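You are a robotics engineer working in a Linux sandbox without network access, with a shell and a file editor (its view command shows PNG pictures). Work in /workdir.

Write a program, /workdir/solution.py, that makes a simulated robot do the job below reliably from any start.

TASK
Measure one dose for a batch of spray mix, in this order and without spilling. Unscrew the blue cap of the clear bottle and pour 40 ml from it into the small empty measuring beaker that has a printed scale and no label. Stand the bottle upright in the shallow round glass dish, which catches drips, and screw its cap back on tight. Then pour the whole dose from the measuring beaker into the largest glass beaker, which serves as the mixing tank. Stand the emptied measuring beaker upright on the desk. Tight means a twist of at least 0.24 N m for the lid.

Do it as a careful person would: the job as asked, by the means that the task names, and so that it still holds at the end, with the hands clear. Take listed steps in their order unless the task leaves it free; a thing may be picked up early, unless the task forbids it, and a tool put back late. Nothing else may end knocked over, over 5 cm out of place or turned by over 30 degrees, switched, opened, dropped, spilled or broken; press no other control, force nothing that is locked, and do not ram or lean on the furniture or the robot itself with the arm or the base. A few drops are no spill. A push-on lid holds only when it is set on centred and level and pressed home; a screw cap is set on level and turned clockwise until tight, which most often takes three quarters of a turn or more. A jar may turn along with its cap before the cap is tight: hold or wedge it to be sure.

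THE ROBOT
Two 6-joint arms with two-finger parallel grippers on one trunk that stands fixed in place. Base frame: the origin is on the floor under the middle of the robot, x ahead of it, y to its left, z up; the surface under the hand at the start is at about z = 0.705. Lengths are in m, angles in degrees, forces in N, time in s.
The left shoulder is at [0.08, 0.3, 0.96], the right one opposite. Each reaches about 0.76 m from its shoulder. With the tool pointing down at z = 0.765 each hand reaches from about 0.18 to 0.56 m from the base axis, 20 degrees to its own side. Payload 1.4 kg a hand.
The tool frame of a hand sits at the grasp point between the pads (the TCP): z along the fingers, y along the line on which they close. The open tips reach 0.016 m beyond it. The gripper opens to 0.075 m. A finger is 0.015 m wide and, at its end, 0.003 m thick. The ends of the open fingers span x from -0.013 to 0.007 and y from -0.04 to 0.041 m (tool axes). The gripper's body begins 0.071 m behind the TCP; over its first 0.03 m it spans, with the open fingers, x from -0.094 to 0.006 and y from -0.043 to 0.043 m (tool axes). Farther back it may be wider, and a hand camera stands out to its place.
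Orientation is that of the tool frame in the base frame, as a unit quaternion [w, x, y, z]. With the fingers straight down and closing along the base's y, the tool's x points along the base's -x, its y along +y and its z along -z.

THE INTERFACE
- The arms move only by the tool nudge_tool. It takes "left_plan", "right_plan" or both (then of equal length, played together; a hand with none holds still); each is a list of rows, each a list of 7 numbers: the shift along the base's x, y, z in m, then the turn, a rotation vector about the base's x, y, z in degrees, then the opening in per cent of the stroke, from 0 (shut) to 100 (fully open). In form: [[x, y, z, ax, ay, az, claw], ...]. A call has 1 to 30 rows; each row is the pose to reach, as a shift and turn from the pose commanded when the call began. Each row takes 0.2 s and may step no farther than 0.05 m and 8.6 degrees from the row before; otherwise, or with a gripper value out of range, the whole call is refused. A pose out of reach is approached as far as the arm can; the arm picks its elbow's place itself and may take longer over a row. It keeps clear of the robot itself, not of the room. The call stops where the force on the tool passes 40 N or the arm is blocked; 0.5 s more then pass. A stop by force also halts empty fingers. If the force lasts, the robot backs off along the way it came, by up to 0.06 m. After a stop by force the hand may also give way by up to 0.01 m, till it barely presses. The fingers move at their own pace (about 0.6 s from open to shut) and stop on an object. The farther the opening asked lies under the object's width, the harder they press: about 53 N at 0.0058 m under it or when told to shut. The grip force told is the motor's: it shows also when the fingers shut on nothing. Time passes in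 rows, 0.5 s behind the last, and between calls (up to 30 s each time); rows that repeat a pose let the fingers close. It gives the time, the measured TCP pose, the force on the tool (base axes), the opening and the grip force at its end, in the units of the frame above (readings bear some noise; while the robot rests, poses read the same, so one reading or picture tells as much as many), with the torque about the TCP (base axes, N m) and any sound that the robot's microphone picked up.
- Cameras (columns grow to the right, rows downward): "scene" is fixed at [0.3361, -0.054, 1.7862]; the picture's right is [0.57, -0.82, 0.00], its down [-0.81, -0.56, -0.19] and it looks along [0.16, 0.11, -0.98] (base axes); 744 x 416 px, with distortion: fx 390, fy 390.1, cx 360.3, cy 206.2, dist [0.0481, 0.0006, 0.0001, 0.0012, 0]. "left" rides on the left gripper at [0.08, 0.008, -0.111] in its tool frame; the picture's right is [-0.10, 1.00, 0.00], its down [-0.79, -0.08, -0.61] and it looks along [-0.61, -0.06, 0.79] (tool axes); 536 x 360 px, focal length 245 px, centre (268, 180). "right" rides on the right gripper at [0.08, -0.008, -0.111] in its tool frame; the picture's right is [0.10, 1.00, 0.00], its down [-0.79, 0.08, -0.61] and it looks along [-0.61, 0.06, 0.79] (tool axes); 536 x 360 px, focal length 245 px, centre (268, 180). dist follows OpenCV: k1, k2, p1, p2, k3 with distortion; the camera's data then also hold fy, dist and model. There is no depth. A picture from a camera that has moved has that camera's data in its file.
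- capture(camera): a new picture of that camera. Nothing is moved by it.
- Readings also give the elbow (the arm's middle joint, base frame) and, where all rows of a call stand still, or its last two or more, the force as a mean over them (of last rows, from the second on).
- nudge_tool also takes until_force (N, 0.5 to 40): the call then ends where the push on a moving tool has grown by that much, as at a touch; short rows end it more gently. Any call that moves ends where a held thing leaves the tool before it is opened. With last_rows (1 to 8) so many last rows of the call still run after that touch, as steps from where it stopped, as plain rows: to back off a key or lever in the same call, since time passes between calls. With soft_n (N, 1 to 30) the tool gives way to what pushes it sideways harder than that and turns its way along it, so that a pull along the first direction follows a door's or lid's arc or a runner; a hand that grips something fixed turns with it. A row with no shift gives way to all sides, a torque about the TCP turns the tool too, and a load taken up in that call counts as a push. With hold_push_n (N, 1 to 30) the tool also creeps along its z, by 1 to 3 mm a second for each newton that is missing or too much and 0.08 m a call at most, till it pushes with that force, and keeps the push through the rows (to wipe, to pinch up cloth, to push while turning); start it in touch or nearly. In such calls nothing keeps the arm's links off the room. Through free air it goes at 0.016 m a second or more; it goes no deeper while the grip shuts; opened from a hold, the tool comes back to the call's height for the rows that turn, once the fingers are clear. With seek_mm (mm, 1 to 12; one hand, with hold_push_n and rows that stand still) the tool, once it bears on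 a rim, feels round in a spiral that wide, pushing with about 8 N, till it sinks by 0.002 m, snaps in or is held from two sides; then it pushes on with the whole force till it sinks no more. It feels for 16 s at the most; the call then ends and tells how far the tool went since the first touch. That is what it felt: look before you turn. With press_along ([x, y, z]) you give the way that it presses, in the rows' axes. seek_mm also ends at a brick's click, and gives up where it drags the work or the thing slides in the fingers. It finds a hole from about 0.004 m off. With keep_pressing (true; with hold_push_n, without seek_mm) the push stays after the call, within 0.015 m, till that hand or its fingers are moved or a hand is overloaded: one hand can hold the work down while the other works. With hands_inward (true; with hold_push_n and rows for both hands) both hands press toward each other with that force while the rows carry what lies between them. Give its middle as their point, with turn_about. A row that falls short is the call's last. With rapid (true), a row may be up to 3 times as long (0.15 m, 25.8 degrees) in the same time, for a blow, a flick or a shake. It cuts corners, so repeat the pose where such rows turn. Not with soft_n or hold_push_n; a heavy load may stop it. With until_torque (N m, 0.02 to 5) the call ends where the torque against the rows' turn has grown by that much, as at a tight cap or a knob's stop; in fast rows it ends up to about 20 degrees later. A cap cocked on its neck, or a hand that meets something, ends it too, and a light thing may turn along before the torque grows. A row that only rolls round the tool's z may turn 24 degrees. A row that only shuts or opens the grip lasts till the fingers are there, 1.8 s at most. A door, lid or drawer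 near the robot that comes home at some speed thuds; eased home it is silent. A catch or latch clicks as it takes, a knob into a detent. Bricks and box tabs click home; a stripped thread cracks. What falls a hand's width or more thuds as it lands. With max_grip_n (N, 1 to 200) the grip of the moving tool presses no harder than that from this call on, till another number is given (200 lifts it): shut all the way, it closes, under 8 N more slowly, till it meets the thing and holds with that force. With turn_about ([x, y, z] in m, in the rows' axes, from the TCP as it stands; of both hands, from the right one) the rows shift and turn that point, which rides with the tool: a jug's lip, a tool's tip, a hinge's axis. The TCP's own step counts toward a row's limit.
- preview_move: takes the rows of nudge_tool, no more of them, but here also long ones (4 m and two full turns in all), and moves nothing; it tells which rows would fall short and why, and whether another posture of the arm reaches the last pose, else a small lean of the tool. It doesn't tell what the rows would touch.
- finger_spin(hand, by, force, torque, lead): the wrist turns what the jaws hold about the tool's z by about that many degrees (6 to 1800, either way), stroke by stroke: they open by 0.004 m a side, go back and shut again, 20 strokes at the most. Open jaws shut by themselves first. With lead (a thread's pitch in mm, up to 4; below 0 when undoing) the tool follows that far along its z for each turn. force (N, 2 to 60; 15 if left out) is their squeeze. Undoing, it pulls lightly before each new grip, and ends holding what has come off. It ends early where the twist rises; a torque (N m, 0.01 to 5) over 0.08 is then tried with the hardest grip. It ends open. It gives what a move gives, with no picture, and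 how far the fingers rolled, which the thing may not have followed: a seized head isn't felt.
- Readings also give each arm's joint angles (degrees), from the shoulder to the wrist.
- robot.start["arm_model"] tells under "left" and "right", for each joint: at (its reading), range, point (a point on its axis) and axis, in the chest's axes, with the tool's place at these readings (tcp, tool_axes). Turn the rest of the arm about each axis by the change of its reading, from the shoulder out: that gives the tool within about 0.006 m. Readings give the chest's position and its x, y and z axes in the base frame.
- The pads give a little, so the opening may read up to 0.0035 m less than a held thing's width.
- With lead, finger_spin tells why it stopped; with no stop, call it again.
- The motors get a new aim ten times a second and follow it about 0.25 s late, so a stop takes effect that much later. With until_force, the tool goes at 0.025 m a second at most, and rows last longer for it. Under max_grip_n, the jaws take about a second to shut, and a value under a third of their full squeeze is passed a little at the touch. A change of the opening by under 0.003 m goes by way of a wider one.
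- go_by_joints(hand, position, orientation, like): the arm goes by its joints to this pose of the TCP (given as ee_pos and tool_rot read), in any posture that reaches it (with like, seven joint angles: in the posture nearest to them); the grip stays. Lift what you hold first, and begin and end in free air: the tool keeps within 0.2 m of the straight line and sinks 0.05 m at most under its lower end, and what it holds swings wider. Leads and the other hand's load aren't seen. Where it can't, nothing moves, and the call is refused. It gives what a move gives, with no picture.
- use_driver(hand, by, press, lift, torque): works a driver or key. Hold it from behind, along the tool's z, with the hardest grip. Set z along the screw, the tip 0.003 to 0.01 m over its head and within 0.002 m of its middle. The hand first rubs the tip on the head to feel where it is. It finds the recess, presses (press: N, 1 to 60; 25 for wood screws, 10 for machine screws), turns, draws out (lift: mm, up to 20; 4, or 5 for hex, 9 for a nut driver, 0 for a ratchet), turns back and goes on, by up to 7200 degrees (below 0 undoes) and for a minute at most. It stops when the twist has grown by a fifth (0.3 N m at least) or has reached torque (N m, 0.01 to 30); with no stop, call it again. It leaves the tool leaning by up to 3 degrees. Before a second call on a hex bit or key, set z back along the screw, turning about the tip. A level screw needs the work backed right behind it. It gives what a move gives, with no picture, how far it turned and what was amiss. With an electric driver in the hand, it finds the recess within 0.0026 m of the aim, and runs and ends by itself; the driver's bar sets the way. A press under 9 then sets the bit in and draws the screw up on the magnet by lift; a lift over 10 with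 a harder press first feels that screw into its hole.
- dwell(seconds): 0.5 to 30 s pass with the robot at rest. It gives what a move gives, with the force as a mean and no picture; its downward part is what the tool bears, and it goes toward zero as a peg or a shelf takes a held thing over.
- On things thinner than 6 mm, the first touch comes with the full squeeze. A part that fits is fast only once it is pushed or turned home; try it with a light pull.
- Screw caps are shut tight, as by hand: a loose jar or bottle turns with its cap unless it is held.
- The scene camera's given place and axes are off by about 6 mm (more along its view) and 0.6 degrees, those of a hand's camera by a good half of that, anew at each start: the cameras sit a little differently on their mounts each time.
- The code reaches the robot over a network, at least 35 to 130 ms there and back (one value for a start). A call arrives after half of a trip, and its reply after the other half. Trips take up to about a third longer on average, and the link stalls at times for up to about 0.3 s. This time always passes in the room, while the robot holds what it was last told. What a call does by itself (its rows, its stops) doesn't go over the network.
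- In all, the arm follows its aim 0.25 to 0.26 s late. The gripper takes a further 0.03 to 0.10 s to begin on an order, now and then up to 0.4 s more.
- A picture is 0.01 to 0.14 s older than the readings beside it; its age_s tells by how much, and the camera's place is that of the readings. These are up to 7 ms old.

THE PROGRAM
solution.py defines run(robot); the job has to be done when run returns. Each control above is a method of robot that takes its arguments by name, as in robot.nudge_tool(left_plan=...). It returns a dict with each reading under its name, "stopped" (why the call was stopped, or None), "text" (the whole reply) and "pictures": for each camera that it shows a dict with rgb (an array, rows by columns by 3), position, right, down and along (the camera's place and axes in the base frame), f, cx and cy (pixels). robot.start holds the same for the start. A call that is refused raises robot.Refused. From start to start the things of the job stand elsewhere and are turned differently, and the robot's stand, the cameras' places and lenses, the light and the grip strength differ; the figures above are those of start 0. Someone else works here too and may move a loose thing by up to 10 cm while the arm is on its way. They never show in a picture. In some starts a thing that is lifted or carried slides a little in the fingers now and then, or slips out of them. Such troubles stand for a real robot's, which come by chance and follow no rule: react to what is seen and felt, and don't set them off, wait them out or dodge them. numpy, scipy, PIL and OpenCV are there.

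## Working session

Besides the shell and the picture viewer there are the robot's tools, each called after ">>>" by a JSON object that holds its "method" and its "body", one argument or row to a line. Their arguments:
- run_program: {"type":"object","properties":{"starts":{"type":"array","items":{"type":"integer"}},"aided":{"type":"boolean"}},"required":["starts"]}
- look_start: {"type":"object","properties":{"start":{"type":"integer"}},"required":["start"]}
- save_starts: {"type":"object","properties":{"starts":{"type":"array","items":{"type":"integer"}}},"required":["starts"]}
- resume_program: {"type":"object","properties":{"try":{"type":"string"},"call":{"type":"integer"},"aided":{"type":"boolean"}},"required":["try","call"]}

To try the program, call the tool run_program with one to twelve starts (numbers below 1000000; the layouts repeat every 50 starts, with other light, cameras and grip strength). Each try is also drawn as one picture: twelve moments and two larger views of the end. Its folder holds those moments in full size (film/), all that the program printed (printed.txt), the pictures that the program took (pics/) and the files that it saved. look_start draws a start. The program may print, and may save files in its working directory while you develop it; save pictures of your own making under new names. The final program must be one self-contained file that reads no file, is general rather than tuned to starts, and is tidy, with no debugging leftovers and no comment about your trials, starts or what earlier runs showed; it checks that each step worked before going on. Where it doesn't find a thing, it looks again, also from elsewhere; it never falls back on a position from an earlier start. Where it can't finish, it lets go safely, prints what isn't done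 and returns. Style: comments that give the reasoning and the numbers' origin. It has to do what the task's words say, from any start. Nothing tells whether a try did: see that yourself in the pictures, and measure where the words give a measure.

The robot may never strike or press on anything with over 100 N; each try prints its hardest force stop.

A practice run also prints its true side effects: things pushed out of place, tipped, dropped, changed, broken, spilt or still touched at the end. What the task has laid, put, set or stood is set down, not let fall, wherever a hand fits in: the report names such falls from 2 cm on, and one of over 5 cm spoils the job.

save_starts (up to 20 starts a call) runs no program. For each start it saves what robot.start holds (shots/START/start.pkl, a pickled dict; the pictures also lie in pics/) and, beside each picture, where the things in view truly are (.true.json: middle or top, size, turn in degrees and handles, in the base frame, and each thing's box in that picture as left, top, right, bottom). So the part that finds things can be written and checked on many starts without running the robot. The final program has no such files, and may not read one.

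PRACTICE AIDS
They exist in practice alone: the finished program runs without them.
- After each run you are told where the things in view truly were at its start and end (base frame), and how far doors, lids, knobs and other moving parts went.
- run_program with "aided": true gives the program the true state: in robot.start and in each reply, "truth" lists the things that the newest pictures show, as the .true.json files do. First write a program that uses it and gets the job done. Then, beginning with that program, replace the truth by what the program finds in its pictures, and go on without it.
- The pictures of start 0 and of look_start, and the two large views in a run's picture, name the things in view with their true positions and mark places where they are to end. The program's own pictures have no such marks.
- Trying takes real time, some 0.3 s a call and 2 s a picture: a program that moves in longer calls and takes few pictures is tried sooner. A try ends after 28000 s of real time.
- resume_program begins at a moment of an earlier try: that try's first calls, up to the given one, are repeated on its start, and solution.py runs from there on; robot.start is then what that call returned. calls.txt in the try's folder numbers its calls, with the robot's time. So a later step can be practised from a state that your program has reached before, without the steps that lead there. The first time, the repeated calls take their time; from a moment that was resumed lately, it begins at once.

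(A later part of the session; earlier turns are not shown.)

```bash
cd /workdir; wc -l src/*.py; cat src/p1_geometry.py src/p2_vision.py
```

```text
  181 src/p1_geometry.py
  468 src/p2_vision.py
  292 src/p3_motion.py
   92 src/p3b_dose.py
  736 src/p4_job.py
 1769 total
"""Measure 40 ml from the bottle into the measuring beaker, recap the bottle in the dish, tip the dose into the tank.

The right hand holds the bottle throughout. The left hand unscrews the cap, keeps it while its camera
watches the pour, screws it on again and then empties the measuring beaker. The cap needs both hands and
the dish usually lies beyond the left one, so the bottle is slid over in its dish for capping and slid back.

The pose readings are off by millimetres and degrees, but a hand's camera is fixed to its fingers, so every
fine step is aimed by that hand's own camera from close by. Lengths are in m and angles in degrees.
"""
import itertools

import cv2
import numpy as np
from scipy.ndimage import map_coordinates
from scipy.optimize import least_squares, minimize
from scipy.spatial.transform import Rotation

# ---------------------------------------------------------------------------------------------- geometry

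DESK = 0.705
UP = np.array([0.0, 0.0, 1.0])
SIDE = {"left": -1.0, "right": 1.0}


def unit(v):
    return v / (np.linalg.norm(v) + 1e-12)


def flat(v):
    return np.array([v[0], v[1], 0.0])


def on_desk(p):
    return np.array([p[0], p[1], DESK])


def apart(a, b):
    """Distance seen from above."""
    return float(np.hypot(a[0] - b[0], a[1] - b[1]))


def toward(azimuth):
    return np.array([np.cos(np.radians(azimuth)), np.sin(np.radians(azimuth)), 0.0])


def azimuth_of(v):
    return float(np.degrees(np.arctan2(v[1], v[0])))


def from_rotvec(v):
    return cv2.Rodrigues(np.radians(np.asarray(v, float)))[0]


def rotvec(R):
    return np.degrees(Rotation.from_matrix(R).as_rotvec())


def turn(axis, angle):
    return from_rotvec(np.asarray(axis, float) * angle)


def angle_between(a, b):
    return float(np.degrees(np.arccos(np.clip(unit(a) @ unit(b), -1, 1))))


def swing(a, b):
    """The smallest rotation that takes direction a to direction b."""
    return turn(unit(np.cross(a, b)), angle_between(a, b))


def circle(centre, axis, radius, count=48):
    a = unit(np.cross(axis, [0.3, 0.9, 0.1]))
    t = np.linspace(0, 2 * np.pi, count, endpoint=False)[:, None]
    return centre + radius * (np.cos(t) * a + np.sin(t) * np.cross(axis, a))


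# ------------------------------------------------------------------------------------------ arm and room

# Link lengths and joint ranges are those of robot.start["arm_model"], which is the same for every stand.
LEVEL_TOOL = np.array([[0.0, 0.0, 1.0], [0.0, 1.0, 0.0], [-1.0, 0.0, 0.0]])
UPPER_ARM, FOREARM, WRIST = 0.264, np.hypot(0.245, 0.06), 0.074
FOREARM_BEND = np.degrees(np.arctan2(0.06, 0.245))
WRIST_TO_TCP = np.array([0.044, 0.0, 0.1663])
# The elbow is straight at 14 degrees; its lower limit here leaves some reach for making up for sag.
JOINT_LOW = np.array([-148.0, -88.0, 20.0, -88.0, 2.0, -118.0])
JOINT_HIGH = np.array([173.0, 118.0, 175.0, 88.0, 178.0, 118.0])
STROKE = 0.075


def arm_base(hand):
    return np.array([0.06, -0.3 * SIDE[hand], 0.96])


def bearing(hand, p):
    return azimuth_of(p - arm_base(hand))


def tool_frame(heading, lean, camera_up=False):
    """The fingers point along the heading, lean from straight down and close horizontally."""
    R = turn(UP, heading) @ turn([0, 1, 0], 90 - lean) @ LEVEL_TOOL
    return R @ np.diag([-1.0, -1.0, 1.0]) if camera_up else R


def joints_for(hand, p, R):
    """The six joint angles for a tool pose, or None beyond the arm's length."""
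    side = SIDE[hand]
    wrist = p - R @ WRIST_TO_TCP - arm_base(hand)
    yaw = azimuth_of(wrist)
    M = turn(UP, -yaw) @ R @ LEVEL_TOOL.T
    pitch = (np.degrees(np.arctan2(-M[2, 0], M[0, 0])) + 135) % 360 - 45
    out = np.hypot(wrist[0], wrist[1]) - 0.02 - WRIST * np.sin(np.radians(pitch))
    up = wrist[2] - WRIST * np.cos(np.radians(pitch))
    cosine = (out ** 2 + up ** 2 - UPPER_ARM ** 2 - FOREARM ** 2) / (2 * UPPER_ARM * FOREARM)
    if abs(cosine) > 1:
        return None
    bend = np.arccos(cosine)
    shoulder = np.degrees(np.arctan2(out, up) - np.arctan2(FOREARM * np.sin(bend), UPPER_ARM + FOREARM * cosine))
    elbow = np.degrees(bend) + FOREARM_BEND
    sway, roll = np.degrees([np.arcsin(np.clip(M[1, 0], -1, 1)), np.arctan2(-M[1, 2], M[1, 1])])
    return np.array([side * yaw, shoulder, elbow, pitch - shoulder - elbow, 90 - side * sway, side * roll])


def arm_points(hand, q):
    """The elbow, the forearm's crook and the two wrist joints."""
    outward = toward(SIDE[hand] * q[0])
    angles = np.radians([q[1], q[1] + q[2] - 90, q[1] + q[2], q[1] + q[2] + q[3]])[:, None]
    links = np.array([[UPPER_ARM], [0.06], [0.245], [WRIST]]) * (np.sin(angles) * outward + np.cos(angles) * UP)
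    return arm_base(hand) + 0.02 * outward + np.cumsum(links, 0)


def pose_for(hand, q):
    side = SIDE[hand]
    R = (turn(UP, side * q[0]) @ turn([0, 1, 0], q[1] + q[2] + q[3] - 90) @ turn(UP, side * (90 - q[4]))
         @ turn([1, 0, 0], side * q[5]) @ LEVEL_TOOL)
    return arm_points(hand, q)[3] + R @ WRIST_TO_TCP, R


# The gripper as balls (x, y, z, radius in the tool frame), after the given spans of fingers, body and camera.
FINGER_BALLS = np.array([(-0.003, 0.002, 0.010, 0.007), (-0.008, 0.004, -0.010, 0.010), (-0.005, 0.009, -0.030, 0.011),
                         (-0.025, 0.007, -0.030, 0.010), (-0.008, 0.016, -0.055, 0.014), (-0.040, 0.014, -0.055, 0.014)])
BODY_BALLS = np.array([(x, y, -0.083, 0.012) for x in (-0.006, -0.03, -0.058, -0.082) for y in (-0.031, -0.01, 0.01, 0.031)]
                      + [(-0.044, 0, z, 0.034) for z in (-0.11, -0.138, -0.166)])
CAMERA_BALLS = np.array([(0.086, 0.008, -0.119, 0.021), (0.055, 0.008, -0.125, 0.01), (0.03, 0.008, -0.13, 0.01)])
LINK_RADIUS = 0.047


def placed(balls, p, R):
    return np.c_[p + balls[:, :3] @ R.T, balls[:, 3]]


def arm_balls(hand, q, p, R, opening):
    finger = FINGER_BALLS + [0, opening / 2, 0, 0]
    gripper = np.vstack([finger, finger * [1, -1, 1, 1], BODY_BALLS, CAMERA_BALLS * [1, -SIDE[hand], 1, 1]])
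    elbow, crook, first, second = arm_points(hand, q)
    links = np.vstack([elbow, crook + np.linspace(0, 1, 7)[:, None] * (first - crook), (first + second) / 2])
    return np.vstack([placed(gripper, p, R), np.c_[links, np.full(len(links), LINK_RADIUS)]])


def gap_to_balls(a, b):
    return float((np.linalg.norm(a[:, None, :3] - b[:, :3], axis=2) - a[:, None, 3] - b[:, 3]).min())


def gap_to_posts(balls, posts):
    """Posts are upright cylinders on the desk: rows of x, y, radius and the height of the top."""
    side = np.linalg.norm(balls[:, None, :2] - posts[:, :2], axis=2) - posts[:, 2]
    over = balls[:, None, 2] - posts[:, 3]
    distance = np.where((side > 0) & (over > 0), np.hypot(side, over), np.maximum(side, over))
    return float((distance - balls[:, None, 3]).min())


def roomiest(options, room, enough=0.03, least=0.004):
    """Of (dislike, option) pairs the one whose room, counted up to enough, most exceeds its dislike (both in m)."""
    best, best_value = None, -np.inf
    for dislike, option in sorted(options, key=lambda pair: pair[0]):
        if enough - dislike <= best_value:
            break
        gap = min(room(option), enough)
        if gap >= least and gap - dislike > best_value:
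            best, best_value = option, gap - dislike
    return best


# ------------------------------------------------------------------------------------------------ vision

class View:
    """A picture with its camera."""

    def __init__(self, picture, position=None, axes=None):
        self.rgb = np.asarray(picture["rgb"]).astype(np.float32)
        self.position = np.array(picture["position"], float) if position is None else position
        self.axes = square_up([picture["right"], picture["down"], picture["along"]]) if axes is None else axes
        self.f = float(picture["f"])
        self.K = np.array([[self.f, 0, picture["cx"]], [0, picture.get("fy", self.f), picture["cy"]], [0, 0, 1.0]])
        self.dist = np.array(picture.get("dist", np.zeros(5)), float)

    def pixels(self, points):
        c = (np.asarray(points, float) - self.position) @ self.axes.T
        x, y = (c[..., k] / np.maximum(c[..., 2], 1e-3) for k in (0, 1))
        k1, k2, p1, p2, k3 = self.dist
        r2 = np.minimum(x * x + y * y, 4.0)
        grow = 1 + r2 * (k1 + r2 * (k2 + r2 * k3))
        x, y = x * grow + 2 * p1 * x * y + p2 * (r2 + 2 * x * x), y * grow + p1 * (r2 + 2 * y * y) + 2 * p2 * x * y
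        return np.stack([x * self.K[0, 0] + self.K[0, 2], y * self.K[1, 1] + self.K[1, 2]], -1) - 0.5

    def ray(self, pixel):
        x, y = cv2.undistortPoints(np.array([[pixel]], float) + 0.5, self.K, self.dist)[0, 0]
        return unit(np.array([x, y, 1.0]) @ self.axes)

    def at_height(self, pixel, z):
        ray = self.ray(pixel)
        return self.position + ray * (z - self.position[2]) / min(ray[2], -1e-3)

    def scale(self, point):
        """Pixels per metre at this point."""
        return self.f / max((point - self.position) @ self.axes[2], 0.03)

    def circle(self, centre, axis, radius, count=48):
        """The pixels of a circle and their outward normals."""
        px = self.pixels(circle(centre, axis, radius, count))
        return px, outward(px)


def outward(loop):
    """The outward normals of a closed loop of pixels."""
    along = np.roll(loop, -1, 0) - np.roll(loop, 1, 0)
    normal = np.c_[along[:, 1], -along[:, 0]] / (np.linalg.norm(along, axis=1, keepdims=True) + 1e-9)
    return normal * np.sign(((loop - loop.mean(0)) * normal).sum())


def square_up(axes):
    u, _, vt = np.linalg.svd(np.array(axes, float))
    return u @ vt


def sample(image, px):
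    return map_coordinates(image, [px[..., 1], px[..., 0]], order=1)


def grid(reach, step):
    return np.mgrid[-reach:reach + step / 2:step, -reach:reach + step / 2:step].reshape(2, -1).T


def leaning(angles):
    """The upright direction, turned about x and y."""
    return from_rotvec([angles[0], angles[1], 0]) @ UP


# The hand cameras as given: place and axes in the tool frame, and the lens.
CAMERA_PLACE = {hand: np.array([0.08, -0.008 * side, -0.111]) for hand, side in SIDE.items()}
CAMERA_AXES = {hand: square_up([(0.098 * side, 0.995, 0), (-0.787, 0.078 * side, -0.612), (-0.609, 0.060 * side, 0.791)])
               for hand, side in SIDE.items()}
HAND_FOCAL, HAND_CENTRE = 244.7, np.array([268.0, 180.0])
# The two open finger tips in the right hand's picture: where they lie, and their outlines from there (pixels).
TIP_PIXELS = np.array([(200.0, 147.0), (334.0, 157.0)])
TIP_OUTLINES = np.array([
    [(-27.3, 26), (-15.7, 14), (-6.3, 3), (-3.8, 0), (-1.8, -3.3), (2.2, -3.3), (3.9, 0), (4.7, 12), (3.4, 26)],
    [(-7.7, 26), (-7.4, 14), (-4.7, 3), (-3.8, 0), (-2.0, -3.3), (1.9, -3.3), (3.9, 0), (9.6, 8), (22.8, 26)]])
TIP_MIDDLE, TIP_SPAN = np.array([0.0052, 0.0, 0.0118]), 0.078


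def camera_place(hand, pictures):
    """Where the camera really sits on the tool, from where it sees its own open finger tips.

    Pictures with different backgrounds are summed, as only the dark fingers stay put in them.
    """
    slopes = []
    for picture in pictures:
        grey = np.log(np.asarray(picture["rgb"], np.float32).max(2) + 12)
        slopes.append(np.gradient(cv2.GaussianBlur(grey[:, ::-1] if hand == "left" else grey, (0, 0), 0.8)))
    tips = []
    for corners, tip in zip(TIP_OUTLINES, TIP_PIXELS):
        sides = [(a, b - a, np.ceil(np.linalg.norm(b - a))) for a, b in zip(corners[:-1], corners[1:])]
        points = np.array([a + d * t / n for a, d, n in sides for t in np.arange(0.5, n)])
        normals = np.array([unit(np.array([d[1], -d[0]])) for _, d, n in sides for _ in range(int(n))])
        for reach, step in ((24, 1.0), (1, 0.1)):
            tries = tip + grid(reach, step)
            at = tries[:, None] + points
            rise = np.array([sample(gx, at) * normals[:, 0] + sample(gy, at) * normals[:, 1] for gy, gx in slopes])
            tip = tries[np.tanh(rise / 0.25).sum((0, 2)).argmax()]
        tips.append(tip + 0.5 - HAND_CENTRE)
    tips = np.array(tips[::-1]) * [-1, 1] if hand == "left" else np.array(tips)
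    rays = np.c_[tips / HAND_FOCAL, [1, 1]] @ CAMERA_AXES[hand]
    rays /= np.hypot(rays[:, 0], rays[:, 2])[:, None]
    seen = rays * TIP_SPAN / (rays[1, 1] - rays[0, 1])
    if np.linalg.norm((seen[1] - seen[0])[[0, 2]]) > 0.002:  # not a mirrored pair, so not the fingers
        return CAMERA_PLACE[hand]
    return TIP_MIDDLE - seen.mean(0)


def in_plain_view(hand, p, R, points):
    """Whether the hand's camera shows these points well inside its picture and beside its half-shut fingers."""
    c = ((points - p) @ R - CAMERA_PLACE[hand]) @ CAMERA_AXES[hand].T
    u, v = HAND_FOCAL * c[:, :2].T / np.maximum(c[:, 2], 1e-3)
    beside_fingers = (v < -50) | (np.abs(u) > 55 + 0.85 * (v + 32))
    return bool(np.all((np.abs(u) < 240) & (np.abs(v) < 155) & beside_fingers))


# Clear glass shows only as lines: a beaker's rim is bluer than what lies behind it, the edges of the dish
# are dark, and a wall or a liquid's surface is a step to darker. The sizes are those of the glassware as
# these lines show it: circles as (radius, height, look), the wall as (radius, from, to), the foot's radius.
BLUE_LINE, DARK_LINE, STEP = 0, 1, 2
OUTLINES = {
    "beaker": dict(circles=[(0.0260, 0.0705, BLUE_LINE)], wall=(0.0250, 0.008, 0.062), foot=0.0232),
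    "tank": dict(circles=[(0.0465, 0.1240, BLUE_LINE)], wall=(0.0450, 0.008, 0.115), foot=0.0442),
    "dish": dict(circles=[(0.0355, 0.0020, DARK_LINE), (0.0432, 0.0135, DARK_LINE)]),
    "dish from above": dict(circles=[(0.0355, 0.0020, DARK_LINE)]),
    "bottle": dict(circles=[(0.0330, 0.072, STEP), (0.0312, 0.039, STEP)]),
}


def outline(view, name, foot, axis=UP):
    """Pixels, outward normals and looks of the lines that a glass thing shows to this camera."""
    shape = OUTLINES[name]
    to_camera = view.position - foot
    front = to_camera - (to_camera @ axis) * axis
    span = np.linalg.norm(front)
    front, side = unit(front), np.cross(axis, unit(front))
    parts = []

    def add(angles, radius, heights, look, upright=False):
        out = np.cos(angles)[:, None] * front + np.sin(angles)[:, None] * side
        points = foot + radius * out + np.multiply.outer(heights + 0 * angles, axis)
        parts.append((points, axis + 0 * out if upright else np.cross(axis, out), out, np.full(len(angles), look)))
    for radius, height, look in shape["circles"]:
        add(np.linspace(0, 2 * np.pi, 56, endpoint=False), radius, height, look)
    if "wall" in shape and span > 1.5 * shape["wall"][0]:
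        radius, low, high = shape["wall"]
        count = int(np.clip(40 * span / np.linalg.norm(to_camera), 2, 20))  # the steeper the view, the shorter
        for sign in (-1, 1):
            add(np.full(count, sign * np.arccos(radius / span)), radius, np.linspace(low, high, count), STEP, True)
< truncated lines 338-396 >
...u < width + reach and -reach < v < height + reach:
                if (way, look) not in self.maps:
                    nx, ny = toward(22.5 * way)[:2].astype(np.float32)
                    self.maps[way, look] = np.pad(self.response(look, self.fields[look], nx, ny), self.PAD)
                u, v = u + self.PAD - reach, v + self.PAD - reach
                total += self.maps[way, look][v:v + 2 * reach + 1, u:u + 2 * reach + 1]
        v, u = np.unravel_index(total.argmax(), total.shape)
        # A shift in the picture is a turn about the camera, which leans the thing as well.
        rim = foot + UP * OUTLINES[name]["circles"][0][1]
        about = swing(rim - view.position, view.ray(view.pixels(rim) + [u - reach, v - reach]))
        return total[v, u] / len(px), view.position + about @ (foot - view.position), about @ UP

    def search(self, name, places, reach):
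        """Scores, feet and axes within reach pixels of the places, the best first."""
        return sorted((self.best_shift(name, foot, reach) for foot in places), key=lambda fit: -fit[0])

    def refine(self, name, foot, axis):
        """Score, foot and axis of the best fit nearby. The dish is too low to show its axis."""
        height = OUTLINES[name]["circles"][0][1]
        rim, lean = foot + height * axis, np.degrees([-axis[1], axis[0]])
        sight = rim - self.view.position
        across = unit(np.cross(sight, [0.3, 0.2, 0.93]))
        # Each unknown moves the outline by about a pixel.
        basis = np.array([across, np.cross(unit(sight), across), sight / 0.05]) / self.view.scale(rim)

        def pose(v):
            axis = leaning(lean + 2 * v[3:] if len(v) > 3 else lean)
            return rim + v[:3] @ basis - height * axis, axis
        v = np.zeros(3 if name == "dish" else 5)
        for step in (1.5, 0.6):
            options = dict(initial_simplex=np.vstack([v, v + step * np.eye(len(v))]), xatol=0.05, fatol=5e-4)
            v = minimize(lambda w: 0.0012 * (w[3:] ** 2).sum() - self.score(name, *pose(w)), v,
                         method="Nelder-Mead", options=options).x
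        return (self.score(name, *pose(v)), *pose(v))

    def find(self, name, near, radius):
        """The best fit within the radius, for a hand's camera: it may look 10 degrees (45 pixels) off its reading."""
        places = [near + [x, y, 0] for x, y in grid(radius + 0.015, 0.015) if np.hypot(x, y) < radius + 0.02]
        fits = []
        for _, foot, axis in self.search(name, places, 45):
            if len(fits) < 8 and all(np.linalg.norm(foot - other) > 0.003 or angle_between(axis, lean) > 3 for other, lean in fits):
                fits.append((foot, axis))
        return max((self.refine(name, *fit) for fit in fits), key=lambda fit: fit[0])

    def from_above(self, name, places):
        """The feet of all that looks like the thing to the scene camera within 25 mm of the places, the likeliest first."""
        look, least = ("dish from above", 0.42) if name == "dish" else (name, 0.22)
        height, view = OUTLINES[look]["circles"][0][1], self.view
        fits = self.search(look, places, int(np.ceil(0.025 * view.scale(np.array([0.45, 0.0, DESK])))))
        return [view.at_height(view.pixels(foot + height * axis), DESK + height) - height * UP
                for score, foot, axis in fits if score > least]

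    def bottle_axis(self, neck):
        """The direction from the bottle's foot to its neck, which shows how far the camera's reading leans."""
        def value(angles):
            return self.score("bottle", neck - RING_HEIGHT * leaning(angles), leaning(angles)) - 0.0003 * (angles @ angles)
        angles = np.zeros(2)
        for reach, step in ((7, 1.0), (0.75, 0.25)):
            angles = max(angles + grid(reach, step), key=value)
        return leaning(angles)


def front_edge(view):
    """Where the desk's pale top gives way to the brown floor and the dark robot, in the scene camera's picture."""
    xs = np.arange(0.15, 0.45, 0.005)
    strip = np.stack(np.broadcast_arrays(xs[:, None], np.linspace(-0.25, 0.15, 41), DESK), -1)
    pale = np.median(sample(view.rgb[..., 2], view.pixels(strip)), axis=1)
    return xs[1 + np.argmax(pale[2:] - pale[:-2])]


# The bottle's neck bears a thin blue ring, by which it is aimed at. Heights are from the bottle's foot.
RING_RADIUS, RING_OUTSIDE, RING_HEIGHT = 0.0152, 0.0168, 0.1165
MOUTH_RADIUS, MOUTH_HEIGHT = 0.013, 0.133
CAP_RADIUS = 0.017
CAP_TIGHT, CAP_LOOSE = 0.0115, 0.0155  # the cap's middle over the ring, screwed home and just resting
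CAP_ALONE = [(0.016, 0.008), (CAP_RADIUS, 0.007), (CAP_RADIUS, -0.008)]  # radius and height from its middle
CAP_WITH_RING = CAP_ALONE + [(0.0165, -0.0125)]


def blueness(rgb):
    return (rgb[..., 2] - np.maximum(rgb[..., 0], rgb[..., 1])) / (rgb[..., 2] + 25.0)


def blue_excess(rgb):
    return rgb[..., 2] - 0.5 * (rgb[..., 0] + rgb[..., 1])


def outside_hull(corners, points):
    """How far each point lies outside the convex hull of the corners."""
    hull = corners[cv2.convexHull(corners.astype(np.float32), returnPoints=False)[:, 0]]
    edge = np.roll(hull, -1, 0) - hull
    normal = np.c_[edge[:, 1], -edge[:, 0]] / (np.linalg.norm(edge, axis=1, keepdims=True) + 1e-9)
    normal *= -np.sign(((hull.mean(0) - hull) * normal).sum())
    return (points @ normal.T - (hull * normal).sum(1)).max(1)


def blue_blobs(view, z):
    """The places of round blue patches that have the cap's size if they lie at this height, the likeliest first."""
    mask = cv2.morphologyEx((blueness(view.rgb) > 0.25).astype(np.uint8), cv2.MORPH_OPEN, np.ones((5, 5)))
    _, _, stats, middles = cv2.connectedComponentsWithStats(mask)
    blobs = []
    for (_, _, width, height, area), middle in zip(stats[1:], middles[1:]):
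        place = view.at_height(middle, z)
        size = np.sqrt(area / np.pi) / view.scale(place) / CAP_RADIUS
        if 0.65 < size < 1.6 and area > 0.45 * max(width, height) ** 2:
            blobs.append((abs(np.log(size)), place))
    return [place for _, place in sorted(blobs, key=lambda blob: blob[0])]


def cap_edge(view, blob, margin):
    """Points on the convex outline of a blue patch and of blue within margin pixels of it, to a part of a pixel."""
    close = cv2.distanceTransform((~blob).astype(np.uint8), cv2.DIST_L2, 3) < margin
    mask = ((blueness(view.rgb) > 0.25) & close).astype(np.uint8)
    contours = cv2.findContours(mask, cv2.RETR_EXTERNAL, cv2.CHAIN_APPROX_NONE)[0]
    edge = np.vstack([contour[:, 0] for contour in contours if len(contour) > 15]).astype(float)
    edge = edge[outside_hull(edge, edge) > -1.2]
    normal = np.array([outside_hull(edge, edge + d) - outside_hull(edge, edge - d) for d in 3 * np.eye(2)]).T
    normal /= np.linalg.norm(normal, axis=1, keepdims=True) + 1e-9
    steps = np.arange(-2.0, 3.6, 0.25)
    profile = sample(blue_excess(view.rgb), edge[:, None] + steps[:, None] * normal[:, None])
    inner, outer = profile[:, :5].max(1), profile[:, -3:].mean(1)
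    share = np.clip((profile - outer[:, None]) / np.maximum(inner - outer, 1)[:, None], 0, 1)
    offset = steps[0] + 0.25 * (np.maximum.accumulate(share[:, ::-1], 1).sum(1) - 0.5)
    inside = np.all((edge > 4) & (edge < np.array(mask.shape[::-1]) - 5), axis=1)
    return (edge + offset[:, None] * normal)[inside & (inner - outer > 15)]


def fit_cap(view, near, radius, shape, axis=UP):
    """The middle of the cap if it shows within the radius, from its outline; its size gives its range."""
    mask = cv2.morphologyEx((blueness(view.rgb) > 0.25).astype(np.uint8), cv2.MORPH_OPEN, np.ones((5, 5)))
    _, labels, stats, middles = cv2.connectedComponentsWithStats(mask)
    fits = []
    for label in np.flatnonzero(stats[1:, 4] > 150) + 1:
        size = np.sqrt(stats[label, 4] / np.pi)
        ray = view.ray(middles[label])
        middle = view.position + ray * view.f * CAP_RADIUS / size / (ray @ view.axes[2])
        if apart(middle, near) > radius + 0.05 or abs(middle[2] - near[2]) > 0.06:
            continue
        edge = cap_edge(view, labels == label, 0.45 * size if shape is CAP_WITH_RING else 2)
        if len(edge) < 30:
            continue

        def miss(centre):
            return outside_hull(view.pixels(np.vstack([circle(centre + z * axis, axis, r) for r, z in shape])), edge)
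        for slack in (3.0, 0.7):
            middle = least_squares(miss, middle, loss="cauchy", f_scale=slack, x_scale=0.001).x
        error = np.median(np.abs(miss(middle)))
        if error < 0.03 * size and apart(middle, near) < radius and abs(middle[2] - near[2]) < 0.03:
            fits.append((error / size, middle))
    return min(fits, key=lambda fit: fit[0])[1] if fits else None


def fit_ring(view, near, radius, axis=UP, under_cap=False):
    """The middle of the neck's ring if it shows within the radius. Under the cap only its near side shows."""
    excess = blue_excess(view.rgb)
    blue = np.clip(excess, 0, None) * (blueness(view.rgb) > 0.08)
    scale = view.scale(near)
    width = max(3.5, 0.0032 * scale)
    spokes = circle(np.zeros(3), axis, 1.0)
    shown = spokes @ unit(flat(view.position - near)) > (-0.3 if under_cap else -2)
    # A thin line, unlike the cap or the label, is bluer than what lies on both sides of it.
    px, normal = (part[shown] for part in view.circle(near, axis, RING_RADIUS))
    smooth = cv2.GaussianBlur(blue, (0, 0), 0.25 * width)
    shifts = grid(int(radius * scale), max(1, int(0.35 * width)))
    line = [sample(smooth, shifts[:, None] + px + k * width * normal) for k in (-1, 0, 1)]
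    shift = shifts[np.tanh((line[1] - np.maximum(line[0], line[2])).clip(0) / 15).sum(1).argmax()]
    pose = np.r_[view.position + view.ray(view.pixels(near) + shift) * np.linalg.norm(near - view.position), 0.0]
    across = unit(np.cross(axis, near - view.position))

    def outer_edge(v):
        """Its tilt toward the camera is left free, so that only its width tells its range."""
        tilt = turn(across, v[3])
        low, high = (view.pixels(v[:3] + (RING_OUTSIDE * spokes + z * axis) @ tilt.T) for z in (-0.0008, 0.0008))
        out = outward(low + high)
        return (low + high) / 2 + out * np.abs(((high - low) / 2 * out).sum(1))[:, None], out
    steps = np.linspace(-1.1 * width, 0.9 * width, 25)
    for _ in range(6):
        px, normal = outer_edge(pose)
        profile, masked = (sample(image, px[:, None] + steps[:, None] * normal[:, None]) for image in (excess, blue))
        top = masked.argmax(1)
        outer = profile[:, -3:].mean(1)
        contrast = profile[np.arange(len(px)), top] - outer
        seen = shown & (masked.max(1) > 14) & (masked[:, -1] < 0.5 * masked.max(1)) & (contrast > 14)
        if seen.sum() < 12:
            return None
        share = np.clip((profile - outer[:, None]) / np.maximum(contrast, 1)[:, None], 0, 1)
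        share[np.arange(len(steps)) < top[:, None]] = 1
        offset = steps[0] + (steps[1] - steps[0]) * (np.minimum.accumulate(share, 1).sum(1) - 0.5)
        target = px + normal * offset[:, None]

        def miss(v):
            return np.r_[((outer_edge(v)[0] - target) * normal).sum(1)[seen], (v[:3] - pose[:3]) / 0.01, v[3] / 12]
        fit = least_squares(miss, pose, loss="cauchy", f_scale=0.115 * width, x_scale=[0.001, 0.001, 0.001, 1])
        pose = fit.x
    share = np.sum(np.abs(fit.fun[:-4]) < 0.25 * width) / shown.sum()
    return pose[:3] if share > 0.45 and np.linalg.norm(pose[:3] - near) < radius + 0.01 else None


def snap(image, px, normal, ridge):
    """Moves points along their normals onto the nearest ridge or rise of the image; gives them with weights."""
    steps = np.arange(-2.0, 2.1, 0.25)

    def at(offset):
        return sample(image, px[:, None] + (steps + offset)[:, None] * normal[:, None])
    strength = at(0) - 0.5 * (at(2.5) + at(-2.5)) if ridge else at(1) - at(-1)
    peak = strength.max(1)
    weight = np.clip(strength - 0.6 * peak[:, None], 1e-9, None)
    found = (strength[:, 0] < peak) & (strength[:, -1] < peak)
    trust = np.clip(peak / max(np.percentile(peak, 70), 1e-6), 0, 1) * found
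    return px + normal * (weight @ steps / weight.sum(1))[:, None], normal, trust


class Gauge:
    """Reads the measuring beaker in one picture, by how deep the liquid's surface lies under the rim."""
    RIM_RADIUS, RIM_HEIGHT = OUTLINES["beaker"]["circles"][0][:2]
    SURFACE_RADIUS = 0.0234
    EMPTY_DEPTH, ML_PER_M = 0.0708, 1760.0  # the beaker's inside: its depth, and its bore of 47.3 mm

    def __init__(self, view, rim, axis):
        self.view = view
        self.pose = np.r_[rim, np.degrees([-axis[1], axis[0]])]
        bluish = cv2.GaussianBlur(tint(view.rgb), (0, 0), 0.7)
        for _ in range(3):
            self.rim_edge = snap(bluish, *self.rim_circle(self.pose), ridge=True)
            self.pose = self.fit(self.pose)
        self.rim, self.axis = self.pose[:3], leaning(self.pose[3:])
        # The liquid is faintly green: it takes more of the red than glass or a shadow does.
        self.red = cv2.GaussianBlur(np.log((view.rgb[..., 0] + 12) / (view.rgb[..., 1] + 12)), (0, 0), 0.7)

    def rim_circle(self, pose):
        return self.view.circle(pose[:3], leaning(pose[3:5]), self.RIM_RADIUS, 72)

    def surface_circle(self, pose):
        axis = leaning(pose[3:5])
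        return self.view.circle(pose[:3] - pose[5] * axis, axis, pose[6], 72)

    def fit(self, start, surface_edge=None):
        """The rim's middle, the two angles of the axis and, given the surface's edge, its depth and radius."""
        def miss(pose):
            pairs = [(self.rim_circle(pose)[0], self.rim_edge)]
            if surface_edge is not None:
                pairs.append((self.surface_circle(pose)[0], surface_edge))
            across = [((px - target) * normal).sum(1) * trust for px, (target, normal, trust) in pairs]
            return np.concatenate(across + [(pose[:3] - start[:3]) / 0.005, 0.3 * (pose[3:5] - start[3:5])])
        units = [0.001, 0.001, 0.001, 1, 1, 0.001, 0.001]
        return least_squares(miss, start, loss="soft_l1", f_scale=0.25, x_scale=units[:len(start)]).x

    def volume(self):
        """In ml; None where no calm surface shows, whose edge would be a clear step nearly all the way round."""
        poses = [np.r_[self.pose, depth, self.SURFACE_RADIUS] for depth in np.arange(0.015, 0.07, 0.0004)]
        px, normal = (np.array(part) for part in zip(*map(self.surface_circle, poses)))
        steps = np.tanh((sample(self.red, px + 1.8 * normal) - sample(self.red, px - 1.5 * normal)) / 0.03).mean(1)
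        self.clearness = steps.max()
        if steps.max() < 0.45:
            return None
        pose = poses[steps.argmax()]
        for _ in range(3):
            pose = self.fit(pose, snap(self.red, *self.surface_circle(pose), ridge=False))
        self.fitted = pose
        # The last ripples make the surface seem wider, and higher by as much.
        return (self.EMPTY_DEPTH - pose[5] - (pose[6] - self.SURFACE_RADIUS)) * self.ML_PER_M
```

```bash
cd /workdir; cat src/p3_motion.py src/p3b_dose.py
```

```text
# ------------------------------------------------------------------------------------------------ motion

class Trouble(Exception):
    """A step did not work; it may be tried again."""


def blend(a, b, share):
    return a[0] + share * (b[0] - a[0]), from_rotvec(share * rotvec(b[1] @ a[1].T)) @ a[1]


def strides(a, b, step, angle):
    """How many steps of this length or angle lie between two poses."""
    return max(np.linalg.norm(b[0] - a[0]) / step, np.linalg.norm(rotvec(b[1] @ a[1].T)) / angle, 1e-6)


def paced(path, step, angle):
    """One pose for each row along a path; the first and last rows are short, so that nothing sloshes or swings."""
    marks = np.cumsum([0] + [strides(a, b, step, angle) for a, b in zip(path, path[1:])])
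    lengths = np.ones(int(np.ceil(marks[-1])) + (marks[-1] > 2))
    lengths[[0, -1]] = 0.5
    poses = []
    for mark in np.cumsum(lengths) * marks[-1] / lengths.sum():
        k = min(np.searchsorted(marks, mark), len(path) - 1)
        poses.append(blend(path[k - 1], path[k], (mark - marks[k - 1]) / (marks[k] - marks[k - 1])))
    return poses


def raised(pose, height):
    return pose[0] + height * UP, pose[1]


# Each thing as a stack of cylinders (radius, height of the top), and its width where it is gripped.
STACKS = {"bottle": [(0.033, 0.085), (0.025, 0.105), (0.018, 0.137)], "beaker": [(0.028, 0.072)],
          "tank": [(0.048, 0.125)], "dish": [(0.044, 0.014)], "cap": [(0.017, 0.016)]}
WIDTHS = {"bottle": 0.066, "beaker": 0.055, "cap": 0.034}
NOTHING = np.array([[9.0, 9.0, 9.0, 0.0]])  # a ball out of everyone's way


class Held:
    """A thing in the fingers: the middle of its foot and its axis, in the tool frame."""

    def __init__(self, name, pose, foot):
        self.name, self.heading, self.upright = name, azimuth_of(pose[1][:, 2]), pose[1]
        self.foot, self.axis = (foot - pose[0]) @ pose[1], UP @ pose[1]
        balls, low = [], 0.0
        for radius, top in STACKS[name]:
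            for height in np.linspace(low + 0.008, top - 0.008, int((top - low) / 0.025) + 1):
                balls += [(*point, 0.008) for point in circle(self.foot + height * self.axis, self.axis, radius - 0.007, 8)]
            low = top
        self.balls = np.array(balls)

    def standing(self, foot, heading):
        """The tool pose in which it is upright with its foot there."""
        R = turn(UP, heading - self.heading) @ swing(self.upright @ self.axis, UP) @ self.upright
        return foot - R @ self.foot, R

    def pouring(self, lip, heading, azimuth, tilt, height, radius):
        """The tool pose in which it is tipped toward the azimuth, with the lowest point of its mouth at the lip."""
        p, R = self.standing(-height * UP - radius * toward(azimuth), heading)
        tip = turn(toward(azimuth + 90), tilt)
        return lip + tip @ p, tip @ R


class Arm:
    """One arm. Its soft joints trail their command, so each move is given from where the hand is read to be."""

    def __init__(self, robot, hand, readings):
        self.robot, self.hand, self.readings = robot, hand, readings
        self.camera = CAMERA_PLACE[hand]
        self.plumb = np.eye(3)  # from the tool's frame as read to the true one, as far as a picture has shown it
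        self.claw = 100.0
        self.held = None
        self.aim = self.pose

    @property
    def pose(self):
        w, x, y, z = self.readings[self.hand + "_tool_rot"]
        return np.array(self.readings[self.hand + "_ee_pos"]), Rotation.from_quat([x, y, z, w]).as_matrix() @ self.plumb

    @property
    def heading(self):
        return azimuth_of(self.pose[1][:, 2])

    @property
    def opening(self):
        return self.readings[self.hand + "_opening"]

    def held_point(self, height=0.0):
        """Where the point of the held thing's axis at this height over its foot is."""
        p, R = self.pose
        return p + R @ (self.held.foot + height * self.held.axis)

    def view(self, picture):
        p, R = self.pose
        return View(picture, p + R @ self.camera, CAMERA_AXES[self.hand] @ R.T)

    def look(self):
        return self.view(self.robot.capture(camera=self.hand)["pictures"][self.hand])

    def set_plumb(self, axis, point):
        """Takes an axis that was seen for truly upright; gives where a point seen with it then lies."""
        p, R = self.pose
        fix = swing(axis, UP)
        change = R.T @ fix @ R
        self.plumb, self.aim = self.plumb @ change, (self.aim[0], self.aim[1] @ change)
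        return p + fix @ (point - p)

    def rows(self, poses, start):
        return [[*map(float, p - start[0]), *map(float, rotvec(R @ start[1].T)), float(self.claw)] for p, R in poses]

    def book(self, reply, start, end):
        """Notes a call's outcome; tells whether it was stopped."""
        self.readings.update(reply)
        cut_short = reply["stopped"] or "out of reach" in reply["text"]
        self.aim = self.pose if cut_short else (self.aim[0] + end[0] - start[0], end[1] @ start[1].T @ self.aim[1])
        if self.held and self.opening < WIDTHS[self.held.name] - 0.008:
            name, self.lost_at, self.held = self.held.name, self.held_point(), None
            raise Slipped(self, name)
        return bool(reply["stopped"])

    def play(self, poses, start=None, may_stop=False, **options):
        """One row for each pose, reckoned from where the hand is or from start; tells whether they were stopped."""
        start = start or self.pose
        for first in range(0, len(poses), 30):
            part = poses[first:first + 30]
            reply = self.robot.nudge_tool(**{self.hand + "_plan": self.rows(part, start)}, **options)
            stopped = self.book(reply, start, part[-1])
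            if "hold_push_n" in options:
                self.aim = self.pose
            if stopped and not may_stop:
                raise Trouble(f"the {self.hand} arm was stopped: {reply['stopped']}")
            if stopped:
                return True
            start = part[-1]
        return False

    def follow(self, path, step=0.04, angle=8.0, **options):
        return self.play(paced([self.pose] + path, step, angle), **options)

    def shift(self, by, step=0.015):
        p, R = self.pose
        self.follow([(p + by, R)], step)

    def settle(self, pose, within=0.002, tries=3, step=0.02):
        """Goes to a pose, and makes up for what the joints then lack."""
        for _ in range(tries):
            if strides(self.pose, pose, within, 500 * within) < 1:
                break
            self.follow([pose], step, 6.0)

    def wait(self, seconds):
        """The call itself adds half a second."""
        self.play([self.pose] * max(1, round((seconds - 0.5) / 0.2)))

    def relax(self, sag):
        """Commands the pose that the hand is in, so that it neither presses nor springs when it lets go."""
        p, R = self.pose
        self.follow([(p + np.clip(p - self.aim[0], -0.02, 0.02) + sag * UP, R @ self.aim[1].T @ R)], 0.02)

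    def open(self, claw=100.0):
        self.held, self.claw = None, claw
        self.play([self.pose])

    def shut_on(self, name, foot, **options):
        """The pads give, so the opening may read up to 0.0035 less than the thing's width."""
        self.claw = 0.0
        self.play([self.pose], **options)
        if not -0.006 < self.opening - WIDTHS[name] < 0.004:
            width = self.opening
            self.open()
            raise Trouble(f"the {self.hand} hand shut to {width:.3f} m, not on the {name}")
        p, R = self.pose
        self.held = Held(name, (p, R), foot - R[:, 1] * ((foot - p) @ R[:, 1]))  # the fingers centre it

    def lift(self, height):
        """The joints take up their friction and the load before the hand rises, so it needs a second go."""
        self.settle(raised(self.pose, height), 0.006, 2, 0.015)

    def lower_to_touch(self, expected):
        """Lowers the hand to about the expected height, and on until it stays behind its command."""
        p, R = self.pose
        self.settle((np.r_[p[:2], expected + 0.010], R), 0.003, 2, 0.012)
        behind = 0.0
        for _ in range(9):
            z = self.pose[0][2]
            self.play([(np.r_[p[:2], z - 0.006], R)])
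            moved = z - self.pose[0][2]
            behind = behind + 0.006 - moved if moved < 0.003 else 0.0
            if behind > (0.009 if z < expected + 0.008 else 0.02):
                return
        raise Trouble(f"the {self.held.name} met nothing to stand on")


class Slipped(Trouble):
    def __init__(self, arm, name):
        super().__init__(f"the {name} slipped out of the {arm.hand} hand")
        self.arm, self.name = arm, name


class Desk:
    """What stands where, and how much room a pose of an arm has among it."""
    # Other lab things stand behind those of the job, none of the nearer ones higher than a small beaker.
    CLUTTER_TOP = DESK + 0.075
    # A tall cabinet stands right of the work, 0.3 m beyond the things and at least this far from the robot.
    WALL_Y = -0.62

    def __init__(self, arms):
        self.arms = arms
        self.feet = {}
        self.front, self.back, self.wall = 0.25, 0.55, self.WALL_Y

    def posts(self, ignore=()):
        ignore = [*ignore, *(arm.held.name for arm in self.arms.values() if arm.held)]
        return np.array([(9.0, 9.0, 0.0, 0.0)] + [(*foot[:2], radius, DESK + top) for name, foot in self.feet.items()
                                                 if name not in ignore for radius, top in STACKS[name]])

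    @staticmethod
    def balls(arm, pose, opening=None):
        """The arm's balls and the angle that its joints have to spare; no balls out of reach."""
        q = joints_for(arm.hand, *pose)
        if q is None:
            return None, -99.0
        balls = arm_balls(arm.hand, q, *pose, arm.opening if opening is None else opening)
        return balls, float(np.min([q - JOINT_LOW, JOINT_HIGH - q]))

    def other_arm(self, arm, poses=None):
        other = self.arms["left" if arm.hand == "right" else "right"]
        parts = [self.balls(other, pose)[0] for pose in poses or [other.pose]]
        parts += [placed(other.held.balls, *pose) for pose in poses or [other.pose] if other.held]
        return np.vstack([part for part in parts if part is not None] + [NOTHING])

    def room(self, arm, poses, posts, other, opening=None, held=None, load_posts=None):
        """The least gap at any of the poses; a degree to spare in a joint counts as 4 mm."""
        return min(self.gaps(arm, poses, posts, other, opening, held, load_posts))

    def gaps(self, arm, poses, posts, other, opening=None, held=None, load_posts=None):
        held = held or arm.held
        for pose in poses:
            balls, spare = self.balls(arm, pose, opening)
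            if spare < 0:
                yield -0.1
                return
            x, y, z, r = balls.T
            gaps = [0.004 * spare, gap_to_posts(balls, posts), gap_to_balls(balls, other),
                    (z - r).min() - DESK + 0.012,  # the desk's height is known better than any place on it
                    (y - r).min() - self.wall,
                    (np.maximum(self.back - x, z - self.CLUTTER_TOP) - r).min() + 0.01,
                    (np.max([x - 0.11, np.abs(y) - 0.42, z - 0.96], axis=0) - r).min()]  # the trunk and shoulders
            if held:
                load = placed(held.balls, *pose)
                gaps += [gap_to_posts(load, posts if load_posts is None else load_posts), gap_to_balls(load, other)]
            yield min(gaps)

    def route(self, arm, goal):
        """The roomiest of the direct way and of detours over and around things. A vessel is kept upright."""
        start, posts, other = arm.pose, self.posts(), self.other_arm(arm)
        keep_upright = arm.held is not None and arm.held.name != "cap"

        def leg(a, b):
            shares = np.linspace(0, 1, int(strides(a, b, 0.025, 12.0)) + 2)[1:]
            ends = [joints_for(arm.hand, *pose) for pose in (a, b)]
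            if keep_upright or ends[0] is None or ends[1] is None:
                return [blend(a, b, share) for share in shares]
            return [pose_for(arm.hand, ends[0] + share * (ends[1] - ends[0])) for share in shares]

        def path(stops):
            return [pose for a, b in zip([start] + stops, stops + [goal]) for pose in leg(a, b)]
        tight = [(end[0], 0.03 - max(self.room(arm, [end], posts, other), -0.01)) for end in (start, goal)]

        def room(stops):
            # Next to an end that is itself close to something, no more room can be asked for than it has.
            poses = path(stops)
            return min(gap + max(0.0, *(lack - 0.4 * np.linalg.norm(pose[0] - end) for end, lack in tight))
                       for pose, gap in zip(poses, self.gaps(arm, poses, posts, other)))
        middle, options = blend(start, goal, 0.5), [(0.0, [])]
        for up in (0.04, 0.08, 0.13, 0.18):
            top = max(start[0][2], goal[0][2]) + up - 0.04
            options += [(0.002 + 0.02 * up, [raised(middle, up)]),
                        (0.003 + 0.02 * up, [raised(end, top - end[0][2]) for end in (start, goal)])]
        for azimuth, by, up in itertools.product(range(0, 360, 60), (0.07, 0.14), (0.0, 0.08)):
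            options.append((0.003 + 0.03 * (by + up), [(middle[0] + by * toward(azimuth) + up * UP, middle[1])]))
        stops = roomiest(options, room, least=0.008)
        if stops is None:
            raise Trouble(f"the {arm.hand} hand has no clear way")
        return path(stops)

    def travel(self, arm, goal):
        """An open vessel goes at half the pace."""
        careful = arm.held is not None and arm.held.name != "cap"
        arm.follow(self.route(arm, goal), 0.025 if careful else 0.045, 8.0)


# -------------------------------------------------------------------------------------------------- dose

DOSE = 40.0


def bottle_tipped(held, rim, heading, azimuth, tilt):
    """The lip comes in and down as the bottle tips, to 18 mm over the middle of the rim."""
    foot_clear = DESK + 0.04 + MOUTH_HEIGHT * np.cos(np.radians(tilt)) + 0.02 * np.sin(np.radians(tilt))
    z = max(rim[2] + 0.018 + 0.001 * max(0.0, 76 - tilt), foot_clear)
    lip = np.r_[rim[:2], z] - (0.002 + 0.07 * max(0.0, 1 - tilt / 72)) * toward(azimuth)
    return held.pouring(lip, heading, azimuth, tilt, MOUTH_HEIGHT, MOUTH_RADIUS)


def head(portion):
    """How many ml must stand over the lip for a portion to run out in two seconds; as at a weir, flow grows with them."""
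    return 3.2 * portion ** 0.74


class Pour:
    """The bottle over the measuring beaker, watched by the left hand's camera, which stays where it is."""
    ML_PER_DEGREE = 8.0  # what comes to stand over the lip while the bottle lies about level
    DRY_TILT = 76.0  # the bottle is half full, so it gives nothing until it is nearly level

    def __init__(self, left, right, heading, azimuth, rim, seen_rim, seen_axis):
        self.left, self.right, self.heading, self.azimuth = left, right, heading, azimuth
        self.rim = rim  # where the right arm has it
        self.seen = seen_rim, seen_axis  # where the left camera has it
        self.offset = None  # of the bottle's ring, from the right arm's readings to the left camera
        self.tilt = 0.0

    def pose(self, tilt):
        return bottle_tipped(self.right.held, self.rim, self.heading, self.azimuth, tilt)

    def tip_to(self, tilt, seconds=0.0):
        """The turn is reckoned from the last command, and the mouth's place is put right only while nothing flows,
        so that a tilt asked for twice is the same twice."""
        right, start = self.right, self.pose(self.tilt)
        lack = start[0] + start[1] @ (right.held.foot + MOUTH_HEIGHT * right.held.axis) - right.held_point(MOUTH_HEIGHT)
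        if tilt <= max(self.tilt, self.DRY_TILT) and np.linalg.norm(lack) > 0.002:
            start = start[0] - lack, start[1]
        path = [self.pose(t) for t in np.linspace(self.tilt, tilt, int(abs(tilt - self.tilt) / 8) + 2)[1:]]
        poses, self.tilt = paced([start] + path, 0.02, 6.0), tilt
        right.play(poses + poses[-1:] * max(0, round((seconds - 0.5) / 0.2) - len(poses)), start)

    def watch(self):
        """The camera sees ring and rim together, which tells where the rim is for the right arm."""
        view, right = self.left.look(), self.right
        rim, axis = self.seen
        score, foot, axis = Lines(view).refine("beaker", rim - Gauge.RIM_HEIGHT * axis, axis)
        if score < 0.25:
            raise Trouble("the measuring beaker is no longer where it was")
        gauge = Gauge(view, foot + Gauge.RIM_HEIGHT * axis, axis)
        self.seen = gauge.rim, gauge.axis
        ring = right.held_point(RING_HEIGHT)
        near = ring + (gauge.rim - self.rim if self.offset is None else self.offset)
        seen = fit_ring(view, near, 0.035, right.pose[1] @ right.held.axis)
        if seen is not None:
            rim = ring + swing(gauge.axis, UP) @ (gauge.rim - seen)
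            self.rim = rim if self.offset is None else (rim + self.rim) / 2
            self.offset = seen - ring
        return gauge, seen is not None

    def aim(self):
        self.tip_to(35)
        self.right.settle(self.pose(35), 0.004, 2)
        for tilt in (58, 66, self.DRY_TILT - 6):
            self.tip_to(tilt, 1.0)
            gauge, aimed = self.watch()
        if not aimed:
            raise Trouble("the left hand's camera does not find the bottle's neck over the beaker")
        return gauge

    def meter(self):
        """Pours in portions, as only a calm surface can be read; each portion tells how far to tip for the next."""
        volume, portion, tilt = self.aim().volume() or 0.0, 0.0, self.DRY_TILT
        while volume < DOSE - 1.0:
            wanted = min(14.0, 0.7 * (DOSE - volume) + 0.3)
            tilt += np.clip((portion + head(wanted) - head(portion)) / self.ML_PER_DEGREE, -1.5, 2.0)
            if tilt > 108:
                raise Trouble("the bottle gives no more")
            self.tip_to(tilt, 2.0)
            self.tip_to(tilt - 7, 3.0)
            reading = self.watch()[0].volume()
            if reading is None and volume > 0:
                self.tip_to(tilt - 7, 2.0)
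                reading = self.watch()[0].volume()
                if reading is None:
                    raise Trouble("the liquid's surface does not show")
            volume, portion = reading or 0.0, max(0.0, (reading or 0.0) - volume)
        return volume
```

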